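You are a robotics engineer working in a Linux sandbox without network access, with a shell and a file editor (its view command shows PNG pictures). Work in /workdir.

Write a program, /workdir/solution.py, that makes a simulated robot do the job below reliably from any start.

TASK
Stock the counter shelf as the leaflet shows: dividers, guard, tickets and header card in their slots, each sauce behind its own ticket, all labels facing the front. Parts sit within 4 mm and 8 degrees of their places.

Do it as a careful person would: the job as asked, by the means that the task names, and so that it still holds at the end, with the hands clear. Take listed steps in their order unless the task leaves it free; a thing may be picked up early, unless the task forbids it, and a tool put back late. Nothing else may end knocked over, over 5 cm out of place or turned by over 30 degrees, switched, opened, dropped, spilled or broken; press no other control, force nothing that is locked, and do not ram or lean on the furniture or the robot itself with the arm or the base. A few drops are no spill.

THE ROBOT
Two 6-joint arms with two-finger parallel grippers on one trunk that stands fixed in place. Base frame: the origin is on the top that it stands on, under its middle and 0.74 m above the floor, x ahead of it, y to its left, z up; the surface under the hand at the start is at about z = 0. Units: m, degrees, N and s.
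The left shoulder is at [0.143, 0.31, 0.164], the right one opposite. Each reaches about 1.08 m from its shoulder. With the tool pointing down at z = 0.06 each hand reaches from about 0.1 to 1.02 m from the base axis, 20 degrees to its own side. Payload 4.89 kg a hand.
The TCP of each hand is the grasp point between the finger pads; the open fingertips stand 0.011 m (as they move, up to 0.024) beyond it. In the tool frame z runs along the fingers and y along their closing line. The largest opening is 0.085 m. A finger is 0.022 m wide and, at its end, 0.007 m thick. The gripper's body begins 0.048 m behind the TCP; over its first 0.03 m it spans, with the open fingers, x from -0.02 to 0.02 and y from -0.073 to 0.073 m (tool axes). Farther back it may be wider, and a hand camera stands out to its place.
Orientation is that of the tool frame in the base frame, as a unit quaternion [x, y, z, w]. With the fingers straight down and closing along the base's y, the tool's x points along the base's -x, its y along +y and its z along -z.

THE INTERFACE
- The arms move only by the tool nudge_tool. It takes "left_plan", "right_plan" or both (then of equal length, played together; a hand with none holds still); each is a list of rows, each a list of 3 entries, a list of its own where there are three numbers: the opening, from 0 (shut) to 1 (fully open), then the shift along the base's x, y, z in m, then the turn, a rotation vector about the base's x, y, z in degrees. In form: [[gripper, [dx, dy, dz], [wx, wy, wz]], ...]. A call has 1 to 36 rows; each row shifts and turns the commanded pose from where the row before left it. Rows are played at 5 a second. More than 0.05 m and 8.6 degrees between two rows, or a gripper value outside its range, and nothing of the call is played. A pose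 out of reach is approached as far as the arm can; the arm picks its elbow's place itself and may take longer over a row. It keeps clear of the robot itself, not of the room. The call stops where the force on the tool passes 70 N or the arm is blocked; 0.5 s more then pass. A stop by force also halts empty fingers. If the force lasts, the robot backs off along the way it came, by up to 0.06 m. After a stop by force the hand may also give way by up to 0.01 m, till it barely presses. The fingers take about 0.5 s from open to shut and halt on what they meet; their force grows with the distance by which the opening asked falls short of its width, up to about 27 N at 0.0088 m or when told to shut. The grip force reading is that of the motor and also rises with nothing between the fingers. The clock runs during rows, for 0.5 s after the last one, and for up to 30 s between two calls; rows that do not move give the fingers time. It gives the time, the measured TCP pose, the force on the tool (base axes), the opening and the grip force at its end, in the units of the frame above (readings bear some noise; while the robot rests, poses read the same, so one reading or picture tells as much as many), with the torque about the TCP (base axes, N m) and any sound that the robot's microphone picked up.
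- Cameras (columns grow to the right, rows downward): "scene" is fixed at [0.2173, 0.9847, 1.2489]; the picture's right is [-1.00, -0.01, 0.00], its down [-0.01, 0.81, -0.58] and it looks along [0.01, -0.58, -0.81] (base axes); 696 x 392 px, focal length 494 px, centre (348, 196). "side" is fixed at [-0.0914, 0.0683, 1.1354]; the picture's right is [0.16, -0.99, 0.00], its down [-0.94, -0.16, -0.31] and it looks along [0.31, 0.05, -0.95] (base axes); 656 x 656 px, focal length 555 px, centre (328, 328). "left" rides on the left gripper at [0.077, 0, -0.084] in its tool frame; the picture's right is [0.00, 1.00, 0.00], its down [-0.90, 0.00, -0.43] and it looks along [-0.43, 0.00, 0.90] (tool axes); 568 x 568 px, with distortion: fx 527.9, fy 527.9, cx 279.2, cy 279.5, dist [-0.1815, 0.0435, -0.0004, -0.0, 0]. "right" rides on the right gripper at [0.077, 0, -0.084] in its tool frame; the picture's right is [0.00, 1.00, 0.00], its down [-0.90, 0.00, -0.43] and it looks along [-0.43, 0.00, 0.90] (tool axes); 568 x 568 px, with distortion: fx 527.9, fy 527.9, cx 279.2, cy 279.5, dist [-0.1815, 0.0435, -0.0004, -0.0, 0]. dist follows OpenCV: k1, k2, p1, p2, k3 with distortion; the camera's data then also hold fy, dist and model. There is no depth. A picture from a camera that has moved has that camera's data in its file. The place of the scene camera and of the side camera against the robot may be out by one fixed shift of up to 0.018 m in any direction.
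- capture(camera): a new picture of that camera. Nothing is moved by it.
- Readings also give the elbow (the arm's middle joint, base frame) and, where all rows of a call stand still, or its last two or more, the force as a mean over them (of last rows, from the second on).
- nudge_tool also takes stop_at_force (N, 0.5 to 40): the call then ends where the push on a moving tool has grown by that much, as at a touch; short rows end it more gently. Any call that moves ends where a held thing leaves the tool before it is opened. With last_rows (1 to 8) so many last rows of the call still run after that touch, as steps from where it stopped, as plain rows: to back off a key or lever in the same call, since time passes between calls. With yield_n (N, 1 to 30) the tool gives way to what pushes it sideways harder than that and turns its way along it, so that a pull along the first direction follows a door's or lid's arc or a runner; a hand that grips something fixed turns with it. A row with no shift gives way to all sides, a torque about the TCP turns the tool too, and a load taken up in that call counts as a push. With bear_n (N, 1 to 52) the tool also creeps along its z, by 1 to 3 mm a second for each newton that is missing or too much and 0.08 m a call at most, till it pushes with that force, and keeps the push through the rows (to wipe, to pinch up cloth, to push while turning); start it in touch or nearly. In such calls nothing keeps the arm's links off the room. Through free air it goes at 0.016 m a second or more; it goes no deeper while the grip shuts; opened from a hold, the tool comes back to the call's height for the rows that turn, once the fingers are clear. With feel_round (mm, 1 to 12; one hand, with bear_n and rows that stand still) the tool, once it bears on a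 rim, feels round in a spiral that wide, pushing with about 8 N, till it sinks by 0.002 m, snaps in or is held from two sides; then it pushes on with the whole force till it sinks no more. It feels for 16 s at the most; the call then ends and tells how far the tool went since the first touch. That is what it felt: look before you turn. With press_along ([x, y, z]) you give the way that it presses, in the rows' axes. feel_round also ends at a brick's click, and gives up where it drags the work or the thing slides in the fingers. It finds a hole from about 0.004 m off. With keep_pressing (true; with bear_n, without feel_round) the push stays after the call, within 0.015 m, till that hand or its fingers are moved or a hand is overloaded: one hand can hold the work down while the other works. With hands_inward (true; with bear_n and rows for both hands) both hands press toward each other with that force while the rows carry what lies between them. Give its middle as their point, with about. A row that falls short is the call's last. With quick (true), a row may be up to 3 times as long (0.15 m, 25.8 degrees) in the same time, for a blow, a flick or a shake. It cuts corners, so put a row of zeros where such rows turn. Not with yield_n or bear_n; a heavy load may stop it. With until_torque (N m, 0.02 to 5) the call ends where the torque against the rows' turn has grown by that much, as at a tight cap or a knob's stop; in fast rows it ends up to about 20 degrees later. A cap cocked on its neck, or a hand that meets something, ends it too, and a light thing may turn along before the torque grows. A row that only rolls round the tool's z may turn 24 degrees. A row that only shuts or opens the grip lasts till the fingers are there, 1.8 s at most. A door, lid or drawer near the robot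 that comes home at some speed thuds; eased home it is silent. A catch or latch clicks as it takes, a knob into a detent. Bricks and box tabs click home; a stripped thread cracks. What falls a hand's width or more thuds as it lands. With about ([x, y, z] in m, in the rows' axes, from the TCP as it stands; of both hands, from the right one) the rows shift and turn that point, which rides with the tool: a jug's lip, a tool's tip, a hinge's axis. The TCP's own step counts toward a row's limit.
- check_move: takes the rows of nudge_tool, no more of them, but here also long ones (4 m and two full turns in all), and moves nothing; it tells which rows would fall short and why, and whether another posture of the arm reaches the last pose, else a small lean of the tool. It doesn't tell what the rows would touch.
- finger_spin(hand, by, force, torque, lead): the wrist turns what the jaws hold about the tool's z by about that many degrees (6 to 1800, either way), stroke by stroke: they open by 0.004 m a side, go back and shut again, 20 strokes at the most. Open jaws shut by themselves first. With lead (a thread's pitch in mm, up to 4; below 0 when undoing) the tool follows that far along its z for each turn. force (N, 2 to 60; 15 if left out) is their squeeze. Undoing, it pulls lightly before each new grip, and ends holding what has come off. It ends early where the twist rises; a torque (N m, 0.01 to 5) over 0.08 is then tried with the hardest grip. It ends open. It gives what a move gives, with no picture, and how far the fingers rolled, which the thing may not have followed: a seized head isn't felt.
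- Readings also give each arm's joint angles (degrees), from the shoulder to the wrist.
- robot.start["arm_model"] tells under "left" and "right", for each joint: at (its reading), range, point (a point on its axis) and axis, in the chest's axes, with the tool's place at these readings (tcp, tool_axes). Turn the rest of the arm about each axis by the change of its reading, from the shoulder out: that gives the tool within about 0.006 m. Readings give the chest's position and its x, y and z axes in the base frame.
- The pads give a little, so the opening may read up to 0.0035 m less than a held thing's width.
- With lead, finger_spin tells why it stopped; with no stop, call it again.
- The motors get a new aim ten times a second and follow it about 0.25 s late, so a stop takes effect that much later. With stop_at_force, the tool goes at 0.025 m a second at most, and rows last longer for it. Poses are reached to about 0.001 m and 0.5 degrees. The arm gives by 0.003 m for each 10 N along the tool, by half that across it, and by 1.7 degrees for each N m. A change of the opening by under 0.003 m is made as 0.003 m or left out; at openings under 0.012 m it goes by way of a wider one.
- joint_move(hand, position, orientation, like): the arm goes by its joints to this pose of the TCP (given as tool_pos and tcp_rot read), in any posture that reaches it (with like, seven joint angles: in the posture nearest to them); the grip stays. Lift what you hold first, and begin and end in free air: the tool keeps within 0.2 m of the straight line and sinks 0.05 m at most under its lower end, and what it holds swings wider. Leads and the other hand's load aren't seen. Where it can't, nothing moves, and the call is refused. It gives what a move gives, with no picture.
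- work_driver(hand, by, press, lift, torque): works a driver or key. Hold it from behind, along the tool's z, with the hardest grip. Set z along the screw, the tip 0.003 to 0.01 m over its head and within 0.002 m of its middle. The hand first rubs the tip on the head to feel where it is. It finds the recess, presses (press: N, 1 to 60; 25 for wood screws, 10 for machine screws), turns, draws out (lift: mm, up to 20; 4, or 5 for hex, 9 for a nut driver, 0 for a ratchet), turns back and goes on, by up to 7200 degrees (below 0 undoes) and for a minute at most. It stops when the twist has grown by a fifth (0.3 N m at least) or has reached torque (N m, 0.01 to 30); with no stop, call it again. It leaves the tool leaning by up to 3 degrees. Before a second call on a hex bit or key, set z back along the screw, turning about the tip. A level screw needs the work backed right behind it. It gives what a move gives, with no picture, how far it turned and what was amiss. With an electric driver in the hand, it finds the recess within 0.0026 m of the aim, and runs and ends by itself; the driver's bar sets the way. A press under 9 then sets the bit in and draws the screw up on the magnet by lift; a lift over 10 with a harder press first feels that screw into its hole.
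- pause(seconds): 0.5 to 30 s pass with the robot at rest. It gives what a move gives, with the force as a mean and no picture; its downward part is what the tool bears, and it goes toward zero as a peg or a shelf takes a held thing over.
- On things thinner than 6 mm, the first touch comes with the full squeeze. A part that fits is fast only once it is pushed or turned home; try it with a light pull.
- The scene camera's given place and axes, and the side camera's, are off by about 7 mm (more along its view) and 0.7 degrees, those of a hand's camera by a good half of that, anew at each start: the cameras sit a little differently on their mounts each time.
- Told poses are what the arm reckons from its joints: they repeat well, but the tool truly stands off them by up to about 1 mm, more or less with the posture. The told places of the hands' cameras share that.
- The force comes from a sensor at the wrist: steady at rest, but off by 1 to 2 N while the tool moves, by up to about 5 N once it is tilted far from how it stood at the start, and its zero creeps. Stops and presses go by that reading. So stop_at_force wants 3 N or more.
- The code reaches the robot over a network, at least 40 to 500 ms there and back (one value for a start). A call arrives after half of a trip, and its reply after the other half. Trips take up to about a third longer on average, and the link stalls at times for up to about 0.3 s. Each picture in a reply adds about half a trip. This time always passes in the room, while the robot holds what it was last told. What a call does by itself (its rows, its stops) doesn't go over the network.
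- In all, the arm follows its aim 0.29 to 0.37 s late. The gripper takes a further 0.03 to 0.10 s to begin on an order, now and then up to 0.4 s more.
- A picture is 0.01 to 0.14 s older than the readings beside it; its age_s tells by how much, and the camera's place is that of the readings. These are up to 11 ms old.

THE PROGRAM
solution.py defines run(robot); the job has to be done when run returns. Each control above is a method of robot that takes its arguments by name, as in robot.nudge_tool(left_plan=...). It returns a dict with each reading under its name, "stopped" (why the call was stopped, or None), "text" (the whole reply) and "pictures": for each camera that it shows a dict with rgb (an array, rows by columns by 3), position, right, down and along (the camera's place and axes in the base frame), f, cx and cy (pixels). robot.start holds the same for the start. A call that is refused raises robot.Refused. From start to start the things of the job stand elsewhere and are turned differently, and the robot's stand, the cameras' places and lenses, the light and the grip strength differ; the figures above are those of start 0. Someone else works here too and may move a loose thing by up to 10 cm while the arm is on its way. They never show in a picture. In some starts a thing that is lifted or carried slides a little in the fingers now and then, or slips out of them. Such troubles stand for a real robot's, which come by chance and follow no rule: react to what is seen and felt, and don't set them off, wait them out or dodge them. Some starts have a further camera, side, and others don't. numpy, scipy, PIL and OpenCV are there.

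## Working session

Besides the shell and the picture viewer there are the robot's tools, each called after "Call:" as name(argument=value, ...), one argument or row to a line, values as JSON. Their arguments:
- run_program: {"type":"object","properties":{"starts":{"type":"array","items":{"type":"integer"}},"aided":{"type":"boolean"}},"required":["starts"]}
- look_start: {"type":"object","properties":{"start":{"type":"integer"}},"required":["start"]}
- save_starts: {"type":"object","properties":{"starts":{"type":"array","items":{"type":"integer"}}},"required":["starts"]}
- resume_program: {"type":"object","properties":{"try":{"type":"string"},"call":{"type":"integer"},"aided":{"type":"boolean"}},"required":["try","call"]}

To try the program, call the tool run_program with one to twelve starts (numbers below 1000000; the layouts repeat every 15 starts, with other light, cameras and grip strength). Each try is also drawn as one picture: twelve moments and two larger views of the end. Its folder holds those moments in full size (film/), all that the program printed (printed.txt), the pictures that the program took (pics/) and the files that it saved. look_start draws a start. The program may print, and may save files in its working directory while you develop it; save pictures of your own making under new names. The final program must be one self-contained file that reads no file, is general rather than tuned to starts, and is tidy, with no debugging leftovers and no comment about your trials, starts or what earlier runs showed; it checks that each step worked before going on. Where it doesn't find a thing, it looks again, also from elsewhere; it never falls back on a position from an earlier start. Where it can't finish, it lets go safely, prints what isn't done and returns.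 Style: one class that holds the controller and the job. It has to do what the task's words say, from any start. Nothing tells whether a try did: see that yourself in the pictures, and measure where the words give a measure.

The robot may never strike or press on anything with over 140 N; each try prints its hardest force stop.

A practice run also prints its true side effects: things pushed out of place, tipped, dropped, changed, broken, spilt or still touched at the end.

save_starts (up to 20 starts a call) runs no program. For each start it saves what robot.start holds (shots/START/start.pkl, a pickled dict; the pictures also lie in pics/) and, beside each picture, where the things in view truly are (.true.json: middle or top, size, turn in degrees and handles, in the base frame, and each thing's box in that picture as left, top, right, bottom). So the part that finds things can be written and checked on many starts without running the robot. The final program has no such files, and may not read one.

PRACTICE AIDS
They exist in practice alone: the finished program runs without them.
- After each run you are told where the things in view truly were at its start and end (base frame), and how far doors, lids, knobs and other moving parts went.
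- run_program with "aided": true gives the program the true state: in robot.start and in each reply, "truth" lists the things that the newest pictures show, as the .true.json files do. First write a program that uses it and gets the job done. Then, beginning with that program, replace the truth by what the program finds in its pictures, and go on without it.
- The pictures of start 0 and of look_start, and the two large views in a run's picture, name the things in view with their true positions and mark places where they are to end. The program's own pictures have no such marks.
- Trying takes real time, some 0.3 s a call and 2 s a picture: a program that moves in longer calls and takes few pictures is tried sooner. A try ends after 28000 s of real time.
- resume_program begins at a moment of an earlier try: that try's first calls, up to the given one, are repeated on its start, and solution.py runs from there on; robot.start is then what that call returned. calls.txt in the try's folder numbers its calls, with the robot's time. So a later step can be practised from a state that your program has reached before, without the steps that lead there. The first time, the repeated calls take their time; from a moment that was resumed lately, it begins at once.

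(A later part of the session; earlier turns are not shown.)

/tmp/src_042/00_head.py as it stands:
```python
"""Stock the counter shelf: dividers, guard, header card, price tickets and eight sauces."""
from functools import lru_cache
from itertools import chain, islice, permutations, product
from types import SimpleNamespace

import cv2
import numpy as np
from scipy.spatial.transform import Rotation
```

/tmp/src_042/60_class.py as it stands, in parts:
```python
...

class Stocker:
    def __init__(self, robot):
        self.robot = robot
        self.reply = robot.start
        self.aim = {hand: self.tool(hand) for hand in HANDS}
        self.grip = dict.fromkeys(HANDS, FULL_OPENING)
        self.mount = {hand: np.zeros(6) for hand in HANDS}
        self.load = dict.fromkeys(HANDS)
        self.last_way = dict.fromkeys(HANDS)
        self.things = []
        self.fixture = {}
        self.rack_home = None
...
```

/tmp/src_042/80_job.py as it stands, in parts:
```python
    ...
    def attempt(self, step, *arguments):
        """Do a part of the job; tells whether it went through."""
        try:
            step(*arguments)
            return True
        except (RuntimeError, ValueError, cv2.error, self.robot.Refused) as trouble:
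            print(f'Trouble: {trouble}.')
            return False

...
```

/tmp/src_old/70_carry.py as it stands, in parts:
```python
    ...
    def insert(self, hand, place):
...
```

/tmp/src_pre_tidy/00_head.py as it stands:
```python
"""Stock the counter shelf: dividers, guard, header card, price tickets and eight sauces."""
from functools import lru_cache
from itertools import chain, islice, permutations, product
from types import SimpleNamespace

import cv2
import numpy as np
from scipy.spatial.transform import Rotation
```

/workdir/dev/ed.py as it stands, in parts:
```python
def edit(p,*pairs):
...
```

View /tmp/m.png

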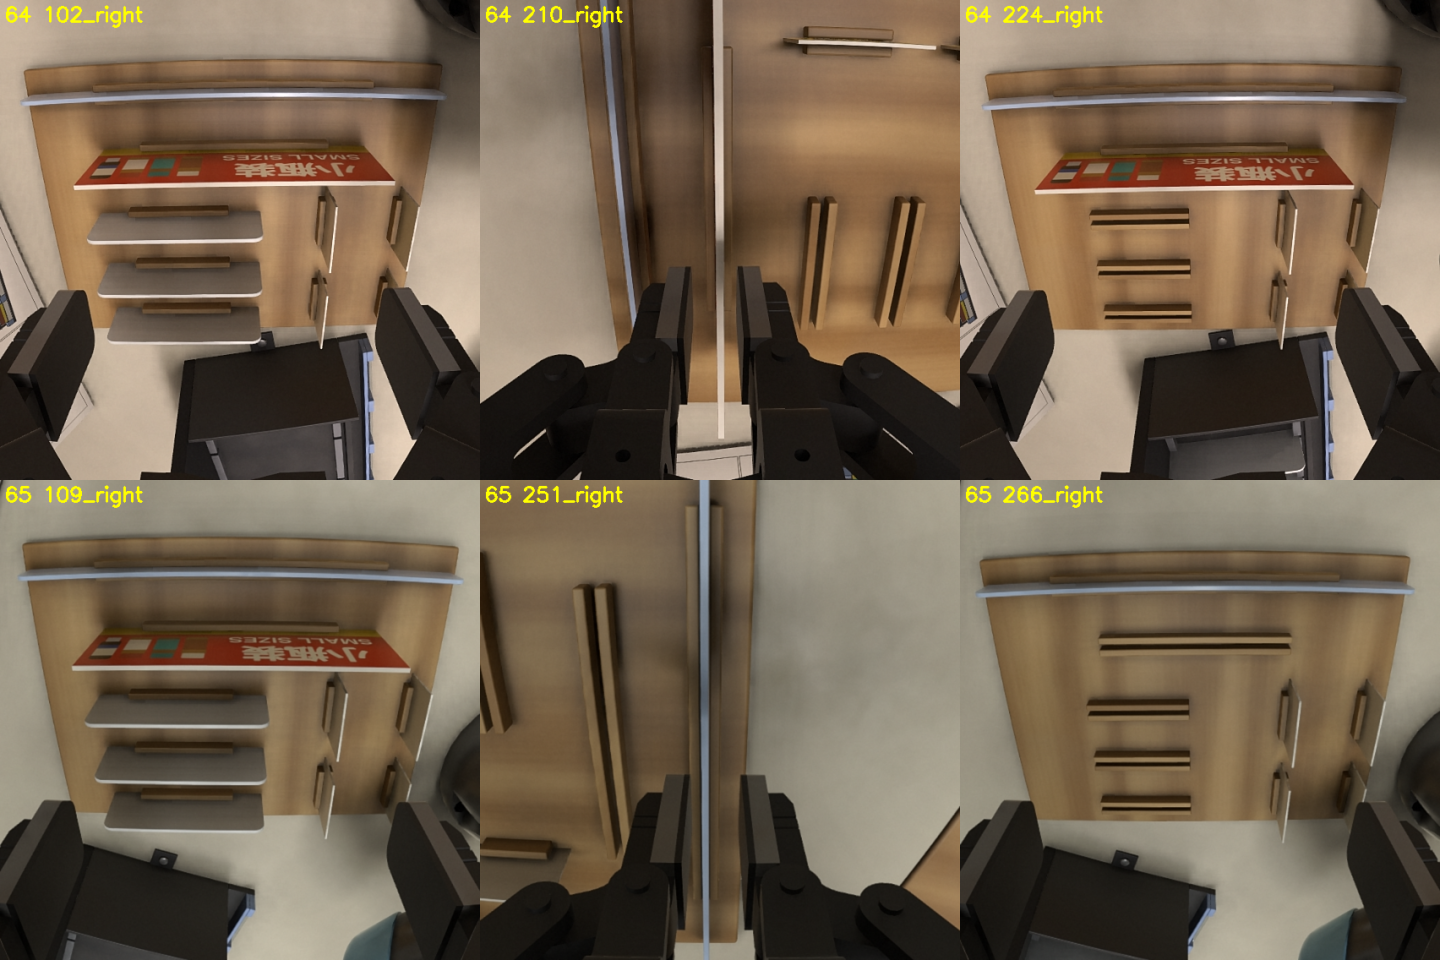

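```bash
cd /workdir; python3 - <<'E'
import sys;sys.path.insert(0,'dev')
from ed import edit
edit('00_head.py',('''"""Stock the counter shelf: dividers, guard, header card, price tickets and eight sauces."""''',
'''"""Stock the counter shelf: dividers, guard, header card, price tickets and eight sauces.

The hands' cameras find the shelf, the rack of parts, the tray of sauces and the leaflet by their edges, and the
leaflet tells which sauce belongs in which lane. One hand carries each thing while the other watches how it sits in
the fingers; it is set in by touch and then measured. What is dropped is sought and taken up again.
"""'''))
edit('60_class.py',("class Stocker:\n",'class Stocker:\n    """Plans and leads both arms, keeps track of the things on the counter, and does the job with them."""\n\n'))
edit('80_job.py',("except (RuntimeError, ValueError, cv2.error,","except (RuntimeError, ValueError, LookupError, cv2.error,"))
E
python3 dev/build.py; diff runs/042_start64/solution.py solution.py; awk 'length>120' solution.py | wc -l; grep -n -E 'open\(|pickle|truth|import os|imwrite|sleep' solution.py; grep -n -i -E '#.*(start [0-9]|trial|tried|earlier run)' solution.py; grep -n 'print(' solution.py; rm -rf /tmp/src_043; cp -r src /tmp/src_043
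```

```text
1c1,6
< """Stock the counter shelf: dividers, guard, header card, price tickets and eight sauces."""
---
> """Stock the counter shelf: dividers, guard, header card, price tickets and eight sauces.
> 
> The hands' cameras find the shelf, the rack of parts, the tray of sauces and the leaflet by their edges, and the
> leaflet tells which sauce belongs in which lane. One hand carries each thing while the other watches how it sits in
> the fingers; it is set in by touch and then measured. What is dropped is sought and taken up again.
> """
1030a1036,1037
>     """Plans and leads both arms, keeps track of the things on the counter, and does the job with them."""
> 
2091c2098
<         except (RuntimeError, ValueError, cv2.error, self.robot.Refused) as trouble:
---
>         except (RuntimeError, ValueError, LookupError, cv2.error, self.robot.Refused) as trouble:
0
2099:            print(f'Trouble: {trouble}.')
2128:        print(f'Not done: {", ".join(self.undone())}.' if self.undone() else 'The shelf is stocked.')
```

Call:
run_program(
  starts=[76,77,78,79,80,81,82,83,84,85,86,87],
)

```text
start 76: the program ran to its end; ended at 1560 s after 686 calls; force stops 0; side effects: none; picture: runs/043_start76/film.png
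truly, at the start (base frame, m): shelf divider middle [0.343, -0.237, 0.032], turned 17.0 degrees; shelf divider middle [0.357, -0.282, 0.032], turned 17.0 degrees; shelf divider middle [0.372, -0.328, 0.032], turned 17.0 degrees; front guard middle [0.358, -0.436, 0.022], turned 17.0 degrees; header card middle [0.345, -0.393, 0.046], turned 17.0 degrees; peanut butter price ticket middle [0.198, -0.376, 0.028], turned -73.0 degrees; sesame paste price ticket middle [0.257, -0.358, 0.028], turned -73.0 degrees; hot pot dip price ticket middle [0.175, -0.302, 0.028], turned -73.0 degrees; oyster sauce price ticket middle [0.234, -0.283, 0.028], turned -73.0 degrees; small sesame paste jar middle [0.305, 0.421, 0.044], turned -20.0 degrees; small peanut butter jar middle [0.331, 0.348, 0.044], turned -105.0 degrees; small hot pot dip jar middle [0.358, 0.274, 0.052], turned 5.0 degrees; small peanut butter jar middle [0.378, 0.448, 0.044], turned -150.0 degrees; small sesame paste jar middle [0.405, 0.374, 0.044], turned -90.0 degrees; small hot pot dip jar middle [0.431, 0.301, 0.052], turned -55.0 degrees; small oyster sauce bottle middle [0.478, 0.401, 0.063], turned -125.0 degrees
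truly, at the end (base frame, m): shelf divider middle [0.339, -0.056, 0.074], turned 0.0 degrees; shelf divider middle [0.339, 0.02, 0.074], turned 0.0 degrees; shelf divider middle [0.339, 0.096, 0.074], turned 0.0 degrees; front guard middle [0.27, 0.02, 0.064], turned -90.0 degrees; header card middle [0.413, 0.02, 0.188], turned -90.0 degrees; peanut butter price ticket middle [0.236, 0.134, 0.028], turned -90.0 degrees; sesame paste price ticket middle [0.237, 0.058, 0.028], turned -90.0 degrees; hot pot dip price ticket middle [0.237, -0.018, 0.028], turned -90.0 degrees; oyster sauce price ticket middle [0.236, -0.093, 0.028], turned -90.0 degrees; small sesame paste jar middle [0.309, 0.058, 0.09], turned -91.0 degrees; small peanut butter jar middle [0.31, 0.132, 0.09], turned -92.0 degrees; small hot pot dip jar middle [0.309, -0.018, 0.098], turned -90.0 degrees; small peanut butter jar middle [0.368, 0.134, 0.09], turned -87.0 degrees; small sesame paste jar middle [0.367, 0.057, 0.09], turned -92.0 degrees; small hot pot dip jar middle [0.367, -0.02, 0.098], turned -91.0 degrees; small oyster sauce bottle middle [0.367, -0.094, 0.109], turned -90.0 degrees
The shelf is stocked.

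start 77: the program ran to its end; ended at 60 s after 36 calls; force stops 0; side effects: none; picture: runs/043_start77/film.png
truly, at the start (base frame, m): shelf divider middle [0.252, -0.125, 0.032], turned -1.0 degrees; shelf divider middle [0.251, -0.173, 0.032], turned -1.0 degrees; shelf divider middle [0.25, -0.221, 0.032], turned -1.0 degrees; front guard middle [0.204, -0.319, 0.022], turned -1.0 degrees; header card middle [0.204, -0.274, 0.046], turned -1.0 degrees; peanut butter price ticket middle [0.07, -0.212, 0.028], turned -91.0 degrees; sesame paste price ticket middle [0.132, -0.213, 0.028], turned -91.0 degrees; hot pot dip price ticket middle [0.072, -0.134, 0.028], turned -91.0 degrees; oyster sauce price ticket middle [0.134, -0.135, 0.028], turned -91.0 degrees; small sesame paste jar middle [0.312, 0.565, 0.044], turned -66.0 degrees; small peanut butter jar middle [0.278, 0.495, 0.044], turned -151.0 degrees; small hot pot dip jar middle [0.244, 0.425, 0.052], turned -41.0 degrees; small peanut butter jar middle [0.382, 0.531, 0.044], turned 164.0 degrees; small sesame paste jar middle [0.348, 0.461, 0.044], turned -136.0 degrees; small hot pot dip jar middle [0.314, 0.391, 0.052], turned -101.0 degrees; small oyster sauce bottle middle [0.418, 0.427, 0.063], turned -171.0 degrees
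truly, at the end (base frame, m): shelf divider middle [0.252, -0.125, 0.032], turned -1.0 degrees; shelf divider middle [0.251, -0.173, 0.032], turned -1.0 degrees; shelf divider middle [0.25, -0.221, 0.032], turned -1.0 degrees; front guard middle [0.204, -0.319, 0.022], turned -1.0 degrees; header card middle [0.204, -0.274, 0.046], turned -1.0 degrees; peanut butter price ticket middle [0.07, -0.212, 0.028], turned -91.0 degrees; sesame paste price ticket middle [0.132, -0.213, 0.028], turned -91.0 degrees; hot pot dip price ticket middle [0.072, -0.134, 0.028], turned -91.0 degrees; oyster sauce price ticket middle [0.134, -0.135, 0.028], turned -91.0 degrees; small sesame paste jar middle [0.312, 0.565, 0.044], turned -66.0 degrees; small peanut butter jar middle [0.278, 0.495, 0.044], turned -151.0 degrees; small hot pot dip jar middle [0.244, 0.425, 0.052], turned -41.0 degrees; small peanut butter jar middle [0.382, 0.531, 0.044], turned 164.0 degrees; small sesame paste jar middle [0.348, 0.461, 0.044], turned -136.0 degrees; small hot pot dip jar middle [0.314, 0.391, 0.052], turned -101.0 degrees; small oyster sauce bottle middle [0.418, 0.427, 0.063], turned -171.0 degrees
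Trouble: too few views of the shelf.
Trouble: the left arm cannot get out of the way.
Not done: divider, header, guard, peanut ticket, peanut, sesame ticket, sesame, hot pot ticket, hot pot, oyster ticket, oyster.

start 78: the program ran to its end; ended at 1508 s after 651 calls; force stops 0; side effects: none; picture: runs/043_start78/film.png
truly, at the start (base frame, m): shelf divider middle [0.418, -0.19, 0.032], turned -16.0 degrees; shelf divider middle [0.405, -0.236, 0.032], turned -16.0 degrees; shelf divider middle [0.391, -0.282, 0.032], turned -16.0 degrees; front guard middle [0.32, -0.364, 0.022], turned -16.0 degrees; header card middle [0.333, -0.321, 0.046], turned -16.0 degrees; peanut butter price ticket middle [0.22, -0.226, 0.028], turned -106.0 degrees; sesame paste price ticket middle [0.28, -0.243, 0.028], turned -106.0 degrees; hot pot dip price ticket middle [0.242, -0.151, 0.028], turned -106.0 degrees; oyster sauce price ticket middle [0.302, -0.168, 0.028], turned -106.0 degrees; small sesame paste jar middle [0.325, 0.477, 0.044], turned -29.0 degrees; small peanut butter jar middle [0.34, 0.401, 0.044], turned -114.0 degrees; small hot pot dip jar middle [0.356, 0.324, 0.052], turned -4.0 degrees; small peanut butter jar middle [0.402, 0.493, 0.044], turned -159.0 degrees; small sesame paste jar middle [0.417, 0.416, 0.044], turned -99.0 degrees; small hot pot dip jar middle [0.432, 0.339, 0.052], turned -64.0 degrees; small oyster sauce bottle middle [0.494, 0.431, 0.063], turned -134.0 degrees
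truly, at the end (base frame, m): shelf divider middle [0.339, -0.006, 0.074], turned 0.0 degrees; shelf divider middle [0.34, 0.07, 0.074], turned 0.0 degrees; shelf divider middle [0.34, 0.145, 0.074], turned 0.0 degrees; front guard middle [0.27, 0.07, 0.064], turned -90.0 degrees; header card middle [0.41, 0.069, 0.188], turned -90.0 degrees; peanut butter price ticket middle [0.237, 0.183, 0.028], turned -90.0 degrees; sesame paste price ticket middle [0.236, 0.107, 0.028], turned -90.0 degrees; hot pot dip price ticket middle [0.237, 0.032, 0.028], turned -90.0 degrees; oyster sauce price ticket middle [0.236, -0.044, 0.028], turned -90.0 degrees; small sesame paste jar middle [0.309, 0.107, 0.09], turned -90.0 degrees; small peanut butter jar middle [0.368, 0.183, 0.09], turned -90.0 degrees; small hot pot dip jar middle [0.31, 0.031, 0.098], turned -90.0 degrees; small peanut butter jar middle [0.31, 0.183, 0.09], turned -91.0 degrees; small sesame paste jar middle [0.367, 0.107, 0.09], turned -92.0 degrees; small hot pot dip jar middle [0.367, 0.032, 0.098], turned -91.0 degrees; small oyster sauce bottle middle [0.368, -0.044, 0.109], turned -91.0 degrees
Trouble: the header is not where it was.
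The shelf is stocked.

start 79: the program ran to its end; ended at 1540 s after 658 calls; force stops 0; side effects: none; picture: runs/043_start79/film.png
truly, at the start (base frame, m): shelf divider middle [0.345, -0.156, 0.032], turned -10.0 degrees; shelf divider middle [0.337, -0.203, 0.032], turned -10.0 degrees; shelf divider middle [0.328, -0.251, 0.032], turned -10.0 degrees; front guard middle [0.266, -0.34, 0.022], turned -10.0 degrees; header card middle [0.274, -0.296, 0.046], turned -10.0 degrees; peanut butter price ticket middle [0.152, -0.213, 0.028], turned -100.0 degrees; sesame paste price ticket middle [0.213, -0.224, 0.028], turned -100.0 degrees; hot pot dip price ticket middle [0.166, -0.136, 0.028], turned -100.0 degrees; oyster sauce price ticket middle [0.227, -0.147, 0.028], turned -100.0 degrees; small sesame paste jar middle [0.27, 0.505, 0.044], turned -36.0 degrees; small peanut butter jar middle [0.274, 0.427, 0.044], turned -121.0 degrees; small hot pot dip jar middle [0.279, 0.35, 0.052], turned -11.0 degrees; small peanut butter jar middle [0.347, 0.51, 0.044], turned -166.0 degrees; small sesame paste jar middle [0.352, 0.432, 0.044], turned -106.0 degrees; small hot pot dip jar middle [0.357, 0.354, 0.052], turned -71.0 degrees; small oyster sauce bottle middle [0.43, 0.437, 0.063], turned -141.0 degrees
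truly, at the end (base frame, m): shelf divider middle [0.289, -0.006, 0.074], turned 0.0 degrees; shelf divider middle [0.29, 0.07, 0.074], turned 0.0 degrees; shelf divider middle [0.29, 0.146, 0.074], turned 0.0 degrees; front guard middle [0.22, 0.069, 0.064], turned -90.0 degrees; header card middle [0.359, 0.07, 0.188], turned -90.0 degrees; peanut butter price ticket middle [0.187, 0.183, 0.028], turned -90.0 degrees; sesame paste price ticket middle [0.186, 0.109, 0.028], turned -90.0 degrees; hot pot dip price ticket middle [0.186, 0.032, 0.028], turned -89.0 degrees; oyster sauce price ticket middle [0.187, -0.043, 0.028], turned -90.0 degrees; small sesame paste jar middle [0.317, 0.107, 0.09], turned -92.0 degrees; small peanut butter jar middle [0.318, 0.183, 0.09], turned -90.0 degrees; small hot pot dip jar middle [0.259, 0.033, 0.098], turned -90.0 degrees; small peanut butter jar middle [0.26, 0.184, 0.09], turned -91.0 degrees; small sesame paste jar middle [0.26, 0.107, 0.09], turned -91.0 degrees; small hot pot dip jar middle [0.317, 0.03, 0.098], turned -92.0 degrees; small oyster sauce bottle middle [0.26, -0.045, 0.109], turned -90.0 degrees
The shelf is stocked.

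start 80: the program ran to its end; ended at 1739 s after 685 calls; force stops 0; side effects: none; picture: runs/043_start80/film.png
truly, at the start (base frame, m): shelf divider middle [0.338, -0.291, 0.032], turned 20.0 degrees; shelf divider middle [0.354, -0.336, 0.032], turned 20.0 degrees; shelf divider middle [0.371, -0.381, 0.032], turned 20.0 degrees; front guard middle [0.363, -0.49, 0.022], turned 20.0 degrees; header card middle [0.347, -0.447, 0.046], turned 20.0 degrees; peanut butter price ticket middle [0.2, -0.438, 0.028], turned -70.0 degrees; sesame paste price ticket middle [0.258, -0.416, 0.028], turned -70.0 degrees; hot pot dip price ticket middle [0.173, -0.364, 0.028], turned -70.0 degrees; oyster sauce price ticket middle [0.231, -0.343, 0.028], turned -70.0 degrees; small sesame paste jar middle [0.247, 0.365, 0.044], turned -47.0 degrees; small peanut butter jar middle [0.237, 0.287, 0.044], turned -132.0 degrees; small hot pot dip jar middle [0.227, 0.21, 0.052], turned -22.0 degrees; small peanut butter jar middle [0.324, 0.355, 0.044], turned -177.0 degrees; small sesame paste jar middle [0.314, 0.278, 0.044], turned -117.0 degrees; small hot pot dip jar middle [0.305, 0.2, 0.052], turned -82.0 degrees; small oyster sauce bottle middle [0.392, 0.268, 0.063], turned -152.0 degrees
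truly, at the end (base frame, m): shelf divider middle [0.339, -0.106, 0.074], turned 0.0 degrees; shelf divider middle [0.339, -0.03, 0.074], turned 0.0 degrees; shelf divider middle [0.339, 0.046, 0.074], turned 0.0 degrees; front guard middle [0.27, -0.03, 0.064], turned -90.0 degrees; header card middle [0.411, -0.031, 0.188], turned -90.0 degrees; peanut butter price ticket middle [0.236, 0.083, 0.028], turned -90.0 degrees; sesame paste price ticket middle [0.237, 0.008, 0.028], turned -90.0 degrees; hot pot dip price ticket middle [0.236, -0.068, 0.028], turned -90.0 degrees; oyster sauce price ticket middle [0.236, -0.145, 0.028], turned -90.0 degrees; small sesame paste jar middle [0.367, 0.009, 0.09], turned -90.0 degrees; small peanut butter jar middle [0.368, 0.084, 0.09], turned -91.0 degrees; small hot pot dip jar middle [0.366, -0.069, 0.098], turned -91.0 degrees; small peanut butter jar middle [0.309, 0.083, 0.09], turned -92.0 degrees; small sesame paste jar middle [0.311, 0.008, 0.09], turned -90.0 degrees; small hot pot dip jar middle [0.308, -0.069, 0.098], turned -90.0 degrees; small oyster sauce bottle middle [0.368, -0.144, 0.109], turned -91.0 degrees
The shelf is stocked.

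start 81: the program ran to its end; ended at 1729 s after 682 calls; force stops 0; side effects: none; picture: runs/043_start81/film.png
truly, at the start (base frame, m): shelf divider middle [0.328, -0.267, 0.032], turned 4.0 degrees; shelf divider middle [0.332, -0.315, 0.032], turned 4.0 degrees; shelf divider middle [0.336, -0.363, 0.032], turned 4.0 degrees; front guard middle [0.298, -0.465, 0.022], turned 4.0 degrees; header card middle [0.295, -0.42, 0.046], turned 4.0 degrees; peanut butter price ticket middle [0.156, -0.371, 0.028], turned -86.0 degrees; sesame paste price ticket middle [0.217, -0.366, 0.028], turned -86.0 degrees; hot pot dip price ticket middle [0.15, -0.293, 0.028], turned -86.0 degrees; oyster sauce price ticket middle [0.212, -0.288, 0.028], turned -86.0 degrees; small sesame paste jar middle [0.212, 0.39, 0.044], turned -25.0 degrees; small peanut butter jar middle [0.232, 0.315, 0.044], turned -110.0 degrees; small hot pot dip jar middle [0.252, 0.239, 0.052], turned 0.0 degrees; small peanut butter jar middle [0.288, 0.41, 0.044], turned -155.0 degrees; small sesame paste jar middle [0.307, 0.334, 0.044], turned -95.0 degrees; small hot pot dip jar middle [0.327, 0.259, 0.052], turned -60.0 degrees; small oyster sauce bottle middle [0.383, 0.354, 0.063], turned -130.0 degrees
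truly, at the end (base frame, m): shelf divider middle [0.339, -0.106, 0.074], turned 0.0 degrees; shelf divider middle [0.339, -0.03, 0.074], turned 0.0 degrees; shelf divider middle [0.339, 0.046, 0.074], turned 0.0 degrees; front guard middle [0.27, -0.03, 0.064], turned -90.0 degrees; header card middle [0.411, -0.03, 0.188], turned -90.0 degrees; peanut butter price ticket middle [0.236, 0.084, 0.028], turned -90.0 degrees; sesame paste price ticket middle [0.236, 0.008, 0.028], turned -90.0 degrees; hot pot dip price ticket middle [0.237, -0.068, 0.028], turned -90.0 degrees; oyster sauce price ticket middle [0.236, -0.144, 0.028], turned -90.0 degrees; small sesame paste jar middle [0.368, 0.008, 0.09], turned -92.0 degrees; small peanut butter jar middle [0.368, 0.083, 0.09], turned -91.0 degrees; small hot pot dip jar middle [0.309, -0.069, 0.098], turned -90.0 degrees; small peanut butter jar middle [0.309, 0.083, 0.09], turned -91.0 degrees; small sesame paste jar middle [0.31, 0.006, 0.09], turned -91.0 degrees; small hot pot dip jar middle [0.368, -0.068, 0.098], turned -90.0 degrees; small oyster sauce bottle middle [0.367, -0.143, 0.109], turned -91.0 degrees
The shelf is stocked.

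start 82: the program ran to its end; ended at 1679 s after 773 calls; force stops 0; side effects: none; picture: runs/043_start82/film.png
truly, at the start (base frame, m): shelf divider middle [0.416, -0.378, 0.032], turned -14.0 degrees; shelf divider middle [0.404, -0.425, 0.032], turned -14.0 degrees; shelf divider middle [0.392, -0.471, 0.032], turned -14.0 degrees; front guard middle [0.324, -0.556, 0.022], turned -14.0 degrees; header card middle [0.335, -0.512, 0.046], turned -14.0 degrees; peanut butter price ticket middle [0.219, -0.421, 0.028], turned -104.0 degrees; sesame paste price ticket middle [0.279, -0.436, 0.028], turned -104.0 degrees; hot pot dip price ticket middle [0.239, -0.345, 0.028], turned -104.0 degrees; oyster sauce price ticket middle [0.299, -0.36, 0.028], turned -104.0 degrees; small sesame paste jar middle [0.169, 0.293, 0.044], turned -36.0 degrees; small peanut butter jar middle [0.175, 0.215, 0.044], turned -121.0 degrees; small hot pot dip jar middle [0.181, 0.137, 0.052], turned -11.0 degrees; small peanut butter jar middle [0.247, 0.299, 0.044], turned -166.0 degrees; small sesame paste jar middle [0.253, 0.221, 0.044], turned -106.0 degrees; small hot pot dip jar middle [0.259, 0.143, 0.052], turned -71.0 degrees; small oyster sauce bottle middle [0.331, 0.227, 0.063], turned -141.0 degrees
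truly, at the end (base frame, m): shelf divider middle [0.339, -0.206, 0.074], turned 0.0 degrees; shelf divider middle [0.339, -0.13, 0.074], turned 0.0 degrees; shelf divider middle [0.339, -0.054, 0.074], turned 0.0 degrees; front guard middle [0.27, -0.13, 0.064], turned -90.0 degrees; header card middle [0.411, -0.13, 0.188], turned -90.0 degrees; peanut butter price ticket middle [0.236, -0.015, 0.028], turned -90.0 degrees; sesame paste price ticket middle [0.236, -0.093, 0.028], turned -90.0 degrees; hot pot dip price ticket middle [0.236, -0.168, 0.028], turned -90.0 degrees; oyster sauce price ticket middle [0.236, -0.244, 0.028], turned -90.0 degrees; small sesame paste jar middle [0.309, -0.093, 0.09], turned -90.0 degrees; small peanut butter jar middle [0.309, -0.016, 0.09], turned -89.0 degrees; small hot pot dip jar middle [0.366, -0.169, 0.098], turned -90.0 degrees; small peanut butter jar middle [0.367, -0.017, 0.09], turned -92.0 degrees; small sesame paste jar middle [0.367, -0.091, 0.09], turned -89.0 degrees; small hot pot dip jar middle [0.309, -0.169, 0.098], turned -90.0 degrees; small oyster sauce bottle middle [0.367, -0.243, 0.109], turned -90.0 degrees
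The shelf is stocked.

start 83: the program ran to its end; ended at 2157 s after 911 calls; force stops 0; side effects: none; picture: runs/043_start83/film.png
truly, at the start (base frame, m): shelf divider middle [0.378, -0.294, 0.032], turned -4.0 degrees; shelf divider middle [0.375, -0.342, 0.032], turned -4.0 degrees; shelf divider middle [0.372, -0.39, 0.032], turned -4.0 degrees; front guard middle [0.321, -0.486, 0.022], turned -4.0 degrees; header card middle [0.323, -0.441, 0.046], turned -4.0 degrees; peanut butter price ticket middle [0.192, -0.373, 0.028], turned -94.0 degrees; sesame paste price ticket middle [0.254, -0.376, 0.028], turned -94.0 degrees; hot pot dip price ticket middle [0.197, -0.295, 0.028], turned -94.0 degrees; oyster sauce price ticket middle [0.259, -0.299, 0.028], turned -94.0 degrees; small sesame paste jar middle [0.218, 0.408, 0.044], turned -37.0 degrees; small peanut butter jar middle [0.222, 0.33, 0.044], turned -122.0 degrees; small hot pot dip jar middle [0.226, 0.253, 0.052], turned -12.0 degrees; small peanut butter jar middle [0.296, 0.412, 0.044], turned -167.0 degrees; small sesame paste jar middle [0.3, 0.334, 0.044], turned -107.0 degrees; small hot pot dip jar middle [0.304, 0.256, 0.052], turned -72.0 degrees; small oyster sauce bottle middle [0.378, 0.338, 0.063], turned -142.0 degrees
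truly, at the end (base frame, m): shelf divider middle [0.339, -0.106, 0.074], turned 0.0 degrees; shelf divider middle [0.339, -0.031, 0.074], turned 0.0 degrees; shelf divider middle [0.34, 0.046, 0.074], turned 0.0 degrees; front guard middle [0.27, -0.03, 0.064], turned -90.0 degrees; header card middle [0.411, -0.031, 0.188], turned -90.0 degrees; peanut butter price ticket middle [0.236, 0.084, 0.028], turned -90.0 degrees; sesame paste price ticket middle [0.236, 0.008, 0.028], turned -90.0 degrees; hot pot dip price ticket middle [0.236, -0.068, 0.028], turned -90.0 degrees; oyster sauce price ticket middle [0.236, -0.144, 0.028], turned -90.0 degrees; small sesame paste jar middle [0.309, 0.007, 0.09], turned -90.0 degrees; small peanut butter jar middle [0.369, 0.084, 0.09], turned -89.0 degrees; small hot pot dip jar middle [0.31, -0.066, 0.098], turned -87.0 degrees; small peanut butter jar middle [0.31, 0.085, 0.09], turned -92.0 degrees; small sesame paste jar middle [0.367, 0.008, 0.09], turned -89.0 degrees; small hot pot dip jar middle [0.367, -0.068, 0.098], turned -91.0 degrees; small oyster sauce bottle middle [0.311, -0.144, 0.109], turned -90.0 degrees
Trouble: the peanut ticket has slipped out of the fingers.
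Trouble: the peanut ticket has slipped out of the fingers.
The shelf is stocked.

start 84: the program ran to its end; ended at 1896 s after 781 calls; force stops 0; side effects: none; picture: runs/043_start84/film.png
truly, at the start (base frame, m): shelf divider middle [0.362, -0.294, 0.032], turned -3.0 degrees; shelf divider middle [0.36, -0.342, 0.032], turned -3.0 degrees; shelf divider middle [0.357, -0.39, 0.032], turned -3.0 degrees; front guard middle [0.306, -0.486, 0.022], turned -3.0 degrees; header card middle [0.309, -0.442, 0.046], turned -3.0 degrees; peanut butter price ticket middle [0.177, -0.374, 0.028], turned -93.0 degrees; sesame paste price ticket middle [0.239, -0.377, 0.028], turned -93.0 degrees; hot pot dip price ticket middle [0.182, -0.296, 0.028], turned -93.0 degrees; oyster sauce price ticket middle [0.244, -0.3, 0.028], turned -93.0 degrees; small sesame paste jar middle [0.223, 0.37, 0.044], turned -33.0 degrees; small peanut butter jar middle [0.233, 0.292, 0.044], turned -118.0 degrees; small hot pot dip jar middle [0.243, 0.215, 0.052], turned -8.0 degrees; small peanut butter jar middle [0.301, 0.379, 0.044], turned -163.0 degrees; small sesame paste jar middle [0.311, 0.302, 0.044], turned -103.0 degrees; small hot pot dip jar middle [0.32, 0.225, 0.052], turned -68.0 degrees; small oyster sauce bottle middle [0.388, 0.312, 0.063], turned -138.0 degrees
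truly, at the end (base frame, m): shelf divider middle [0.339, -0.106, 0.074], turned 0.0 degrees; shelf divider middle [0.339, -0.03, 0.074], turned 0.0 degrees; shelf divider middle [0.339, 0.046, 0.074], turned 0.0 degrees; front guard middle [0.27, -0.029, 0.064], turned -90.0 degrees; header card middle [0.411, -0.03, 0.188], turned -90.0 degrees; peanut butter price ticket middle [0.237, 0.085, 0.028], turned -90.0 degrees; sesame paste price ticket middle [0.236, 0.009, 0.028], turned -90.0 degrees; hot pot dip price ticket middle [0.237, -0.068, 0.028], turned -90.0 degrees; oyster sauce price ticket middle [0.237, -0.143, 0.028], turned -90.0 degrees; small sesame paste jar middle [0.31, 0.008, 0.09], turned -90.0 degrees; small peanut butter jar middle [0.368, 0.084, 0.09], turned -89.0 degrees; small hot pot dip jar middle [0.31, -0.069, 0.098], turned -92.0 degrees; small peanut butter jar middle [0.309, 0.083, 0.09], turned -92.0 degrees; small sesame paste jar middle [0.366, 0.009, 0.09], turned -90.0 degrees; small hot pot dip jar middle [0.367, -0.069, 0.098], turned -91.0 degrees; small oyster sauce bottle middle [0.311, -0.144, 0.109], turned -90.0 degrees
Trouble: the peanut ticket has slipped out of the fingers.
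Trouble: the oyster has slipped out of the fingers.
The shelf is stocked.

start 85: the program ran to its end; ended at 1734 s after 747 calls; force stops 0; side effects: none; picture: runs/043_start85/film.png
truly, at the start (base frame, m): shelf divider middle [0.393, -0.374, 0.032], turned -13.0 degrees; shelf divider middle [0.382, -0.421, 0.032], turned -13.0 degrees; shelf divider middle [0.372, -0.467, 0.032], turned -13.0 degrees; front guard middle [0.306, -0.554, 0.022], turned -13.0 degrees; header card middle [0.316, -0.51, 0.046], turned -13.0 degrees; peanut butter price ticket middle [0.197, -0.422, 0.028], turned -103.0 degrees; sesame paste price ticket middle [0.258, -0.436, 0.028], turned -103.0 degrees; hot pot dip price ticket middle [0.214, -0.346, 0.028], turned -103.0 degrees; oyster sauce price ticket middle [0.275, -0.36, 0.028], turned -103.0 degrees; small sesame paste jar middle [0.145, 0.254, 0.044], turned -37.0 degrees; small peanut butter jar middle [0.148, 0.176, 0.044], turned -122.0 degrees; small hot pot dip jar middle [0.152, 0.098, 0.052], turned -12.0 degrees; small peanut butter jar middle [0.223, 0.257, 0.044], turned -167.0 degrees; small sesame paste jar middle [0.226, 0.18, 0.044], turned -107.0 degrees; small hot pot dip jar middle [0.23, 0.102, 0.052], turned -72.0 degrees; small oyster sauce bottle middle [0.304, 0.183, 0.063], turned -142.0 degrees
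truly, at the end (base frame, m): shelf divider middle [0.339, -0.206, 0.074], turned 0.0 degrees; shelf divider middle [0.339, -0.13, 0.074], turned 0.0 degrees; shelf divider middle [0.339, -0.054, 0.074], turned 0.0 degrees; front guard middle [0.27, -0.13, 0.064], turned -90.0 degrees; header card middle [0.411, -0.131, 0.188], turned -90.0 degrees; peanut butter price ticket middle [0.236, -0.015, 0.028], turned -90.0 degrees; sesame paste price ticket middle [0.236, -0.092, 0.028], turned -90.0 degrees; hot pot dip price ticket middle [0.236, -0.168, 0.028], turned -90.0 degrees; oyster sauce price ticket middle [0.236, -0.244, 0.028], turned -90.0 degrees; small sesame paste jar middle [0.311, -0.093, 0.09], turned -93.0 degrees; small peanut butter jar middle [0.368, -0.015, 0.09], turned -91.0 degrees; small hot pot dip jar middle [0.368, -0.169, 0.098], turned -90.0 degrees; small peanut butter jar middle [0.309, -0.016, 0.09], turned -89.0 degrees; small sesame paste jar middle [0.368, -0.093, 0.09], turned -88.0 degrees; small hot pot dip jar middle [0.31, -0.168, 0.098], turned -90.0 degrees; small oyster sauce bottle middle [0.367, -0.244, 0.109], turned -89.0 degrees
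Trouble: the hot pot ticket has slipped out of the fingers.
The shelf is stocked.

start 86: the program ran to its end; ended at 1420 s after 650 calls; force stops 0; side effects: none; picture: runs/043_start86/film.png
truly, at the start (base frame, m): shelf divider middle [0.396, -0.216, 0.032], turned 0.0 degrees; shelf divider middle [0.395, -0.264, 0.032], turned 0.0 degrees; shelf divider middle [0.395, -0.312, 0.032], turned 0.0 degrees; front guard middle [0.349, -0.411, 0.022], turned 0.0 degrees; header card middle [0.349, -0.366, 0.046], turned 0.0 degrees; peanut butter price ticket middle [0.215, -0.305, 0.028], turned -90.0 degrees; sesame paste price ticket middle [0.277, -0.306, 0.028], turned -90.0 degrees; hot pot dip price ticket middle [0.215, -0.227, 0.028], turned -90.0 degrees; oyster sauce price ticket middle [0.277, -0.228, 0.028], turned -90.0 degrees; small sesame paste jar middle [0.244, 0.413, 0.044], turned -35.0 degrees; small peanut butter jar middle [0.251, 0.335, 0.044], turned -120.0 degrees; small hot pot dip jar middle [0.258, 0.257, 0.052], turned -10.0 degrees; small peanut butter jar middle [0.322, 0.42, 0.044], turned -165.0 degrees; small sesame paste jar middle [0.329, 0.342, 0.044], turned -105.0 degrees; small hot pot dip jar middle [0.336, 0.264, 0.052], turned -70.0 degrees; small oyster sauce bottle middle [0.407, 0.349, 0.063], turned -140.0 degrees
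truly, at the end (base frame, m): shelf divider middle [0.339, -0.056, 0.074], turned 0.0 degrees; shelf divider middle [0.339, 0.02, 0.074], turned 0.0 degrees; shelf divider middle [0.339, 0.096, 0.074], turned 0.0 degrees; front guard middle [0.27, 0.021, 0.064], turned -90.0 degrees; header card middle [0.411, 0.021, 0.188], turned -90.0 degrees; peanut butter price ticket middle [0.237, 0.134, 0.028], turned -90.0 degrees; sesame paste price ticket middle [0.236, 0.059, 0.028], turned -90.0 degrees; hot pot dip price ticket middle [0.236, -0.017, 0.028], turned -90.0 degrees; oyster sauce price ticket middle [0.236, -0.095, 0.028], turned -90.0 degrees; small sesame paste jar middle [0.366, 0.057, 0.09], turned -92.0 degrees; small peanut butter jar middle [0.369, 0.133, 0.09], turned -88.0 degrees; small hot pot dip jar middle [0.367, -0.018, 0.098], turned -88.0 degrees; small peanut butter jar middle [0.309, 0.134, 0.09], turned -92.0 degrees; small sesame paste jar middle [0.31, 0.058, 0.09], turned -91.0 degrees; small hot pot dip jar middle [0.31, -0.018, 0.098], turned -89.0 degrees; small oyster sauce bottle middle [0.367, -0.094, 0.109], turned -91.0 degrees
The shelf is stocked.

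start 87: the program ran to its end; ended at 1495 s after 632 calls; force stops 0; side effects: none; picture: runs/043_start87/film.png
truly, at the start (base frame, m): shelf divider middle [0.416, -0.318, 0.032], turned -15.0 degrees; shelf divider middle [0.404, -0.365, 0.032], turned -15.0 degrees; shelf divider middle [0.392, -0.411, 0.032], turned -15.0 degrees; front guard middle [0.323, -0.495, 0.022], turned -15.0 degrees; header card middle [0.335, -0.452, 0.046], turned -15.0 degrees; peanut butter price ticket middle [0.219, -0.36, 0.028], turned -105.0 degrees; sesame paste price ticket middle [0.279, -0.375, 0.028], turned -105.0 degrees; hot pot dip price ticket middle [0.239, -0.284, 0.028], turned -105.0 degrees; oyster sauce price ticket middle [0.299, -0.3, 0.028], turned -105.0 degrees; small sesame paste jar middle [0.278, 0.428, 0.044], turned -61.0 degrees; small peanut butter jar middle [0.25, 0.355, 0.044], turned -146.0 degrees; small hot pot dip jar middle [0.222, 0.282, 0.052], turned -36.0 degrees; small peanut butter jar middle [0.35, 0.4, 0.044], turned 169.0 degrees; small sesame paste jar middle [0.323, 0.327, 0.044], turned -131.0 degrees; small hot pot dip jar middle [0.295, 0.254, 0.052], turned -96.0 degrees; small oyster sauce bottle middle [0.396, 0.3, 0.063], turned -166.0 degrees
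truly, at the end (base frame, m): shelf divider middle [0.339, -0.106, 0.074], turned 0.0 degrees; shelf divider middle [0.339, -0.03, 0.074], turned 0.0 degrees; shelf divider middle [0.339, 0.046, 0.074], turned 0.0 degrees; front guard middle [0.27, -0.03, 0.064], turned -90.0 degrees; header card middle [0.411, -0.03, 0.188], turned -90.0 degrees; peanut butter price ticket middle [0.237, 0.084, 0.028], turned -90.0 degrees; sesame paste price ticket middle [0.236, 0.008, 0.028], turned -90.0 degrees; hot pot dip price ticket middle [0.237, -0.067, 0.028], turned -90.0 degrees; oyster sauce price ticket middle [0.236, -0.144, 0.028], turned -90.0 degrees; small sesame paste jar middle [0.309, 0.008, 0.09], turned -91.0 degrees; small peanut butter jar middle [0.309, 0.083, 0.09], turned -90.0 degrees; small hot pot dip jar middle [0.366, -0.067, 0.098], turned -89.0 degrees; small peanut butter jar middle [0.368, 0.083, 0.09], turned -93.0 degrees; small sesame paste jar middle [0.368, 0.009, 0.09], turned -88.0 degrees; small hot pot dip jar middle [0.309, -0.069, 0.098], turned -89.0 degrees; small oyster sauce bottle middle [0.367, -0.144, 0.109], turned -90.0 degrees
The shelf is stocked.
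```

```bash
cd /workdir; ls runs/043_start77; cat runs/043_start77/calls.txt | cut -c1-220; cat runs/043_start77/printed.txt; ls runs/043_start77/pics
```

```text
calls.txt
film
film.png
pics
printed.txt
solution.py
1 0.1 s check_move
2 2.8 s nudge_tool
3 2.8 s check_move
4 5.9 s nudge_tool
5 6.0 s check_move
6 10.8 s nudge_tool
7 10.9 s capture
8 11.0 s check_move
9 13.1 s nudge_tool
10 13.1 s capture
11 13.2 s check_move
12 15.5 s nudge_tool
13 15.6 s capture
14 15.7 s check_move
15 18.1 s nudge_tool
16 18.2 s capture
17 18.3 s check_move
18 21.2 s nudge_tool
19 21.2 s capture
20 21.4 s check_move
21 26.2 s nudge_tool
22 26.3 s capture
23 26.4 s check_move
24 28.7 s nudge_tool
25 28.8 s capture
26 28.9 s check_move
27 31.8 s nudge_tool
28 31.8 s capture
29 31.9 s check_move
30 34.8 s nudge_tool
31 34.9 s capture
32 35.0 s check_move
33 38.2 s nudge_tool
34 38.3 s capture
35 54.5 s check_move
36 60.0 s nudge_tool
Trouble: too few views of the shelf.
Trouble: the left arm cannot get out of the way.
Not done: divider, header, guard, peanut ticket, peanut, sesame ticket, sesame, hot pot ticket, hot pot, oyster ticket, oyster.
000_left.json
000_left.png
000_right.json
000_right.png
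000_scene.json
000_scene.png
000_side.json
000_side.png
008_left.json
008_left.png
012_left.json
012_left.png
015_left.json
015_left.png
019_left.json
019_left.png
022_left.json
022_left.png
026_right.json
026_right.png
029_right.json
029_right.png
033_right.json
033_right.png
036_right.json
036_right.png
040_right.json
040_right.png
```

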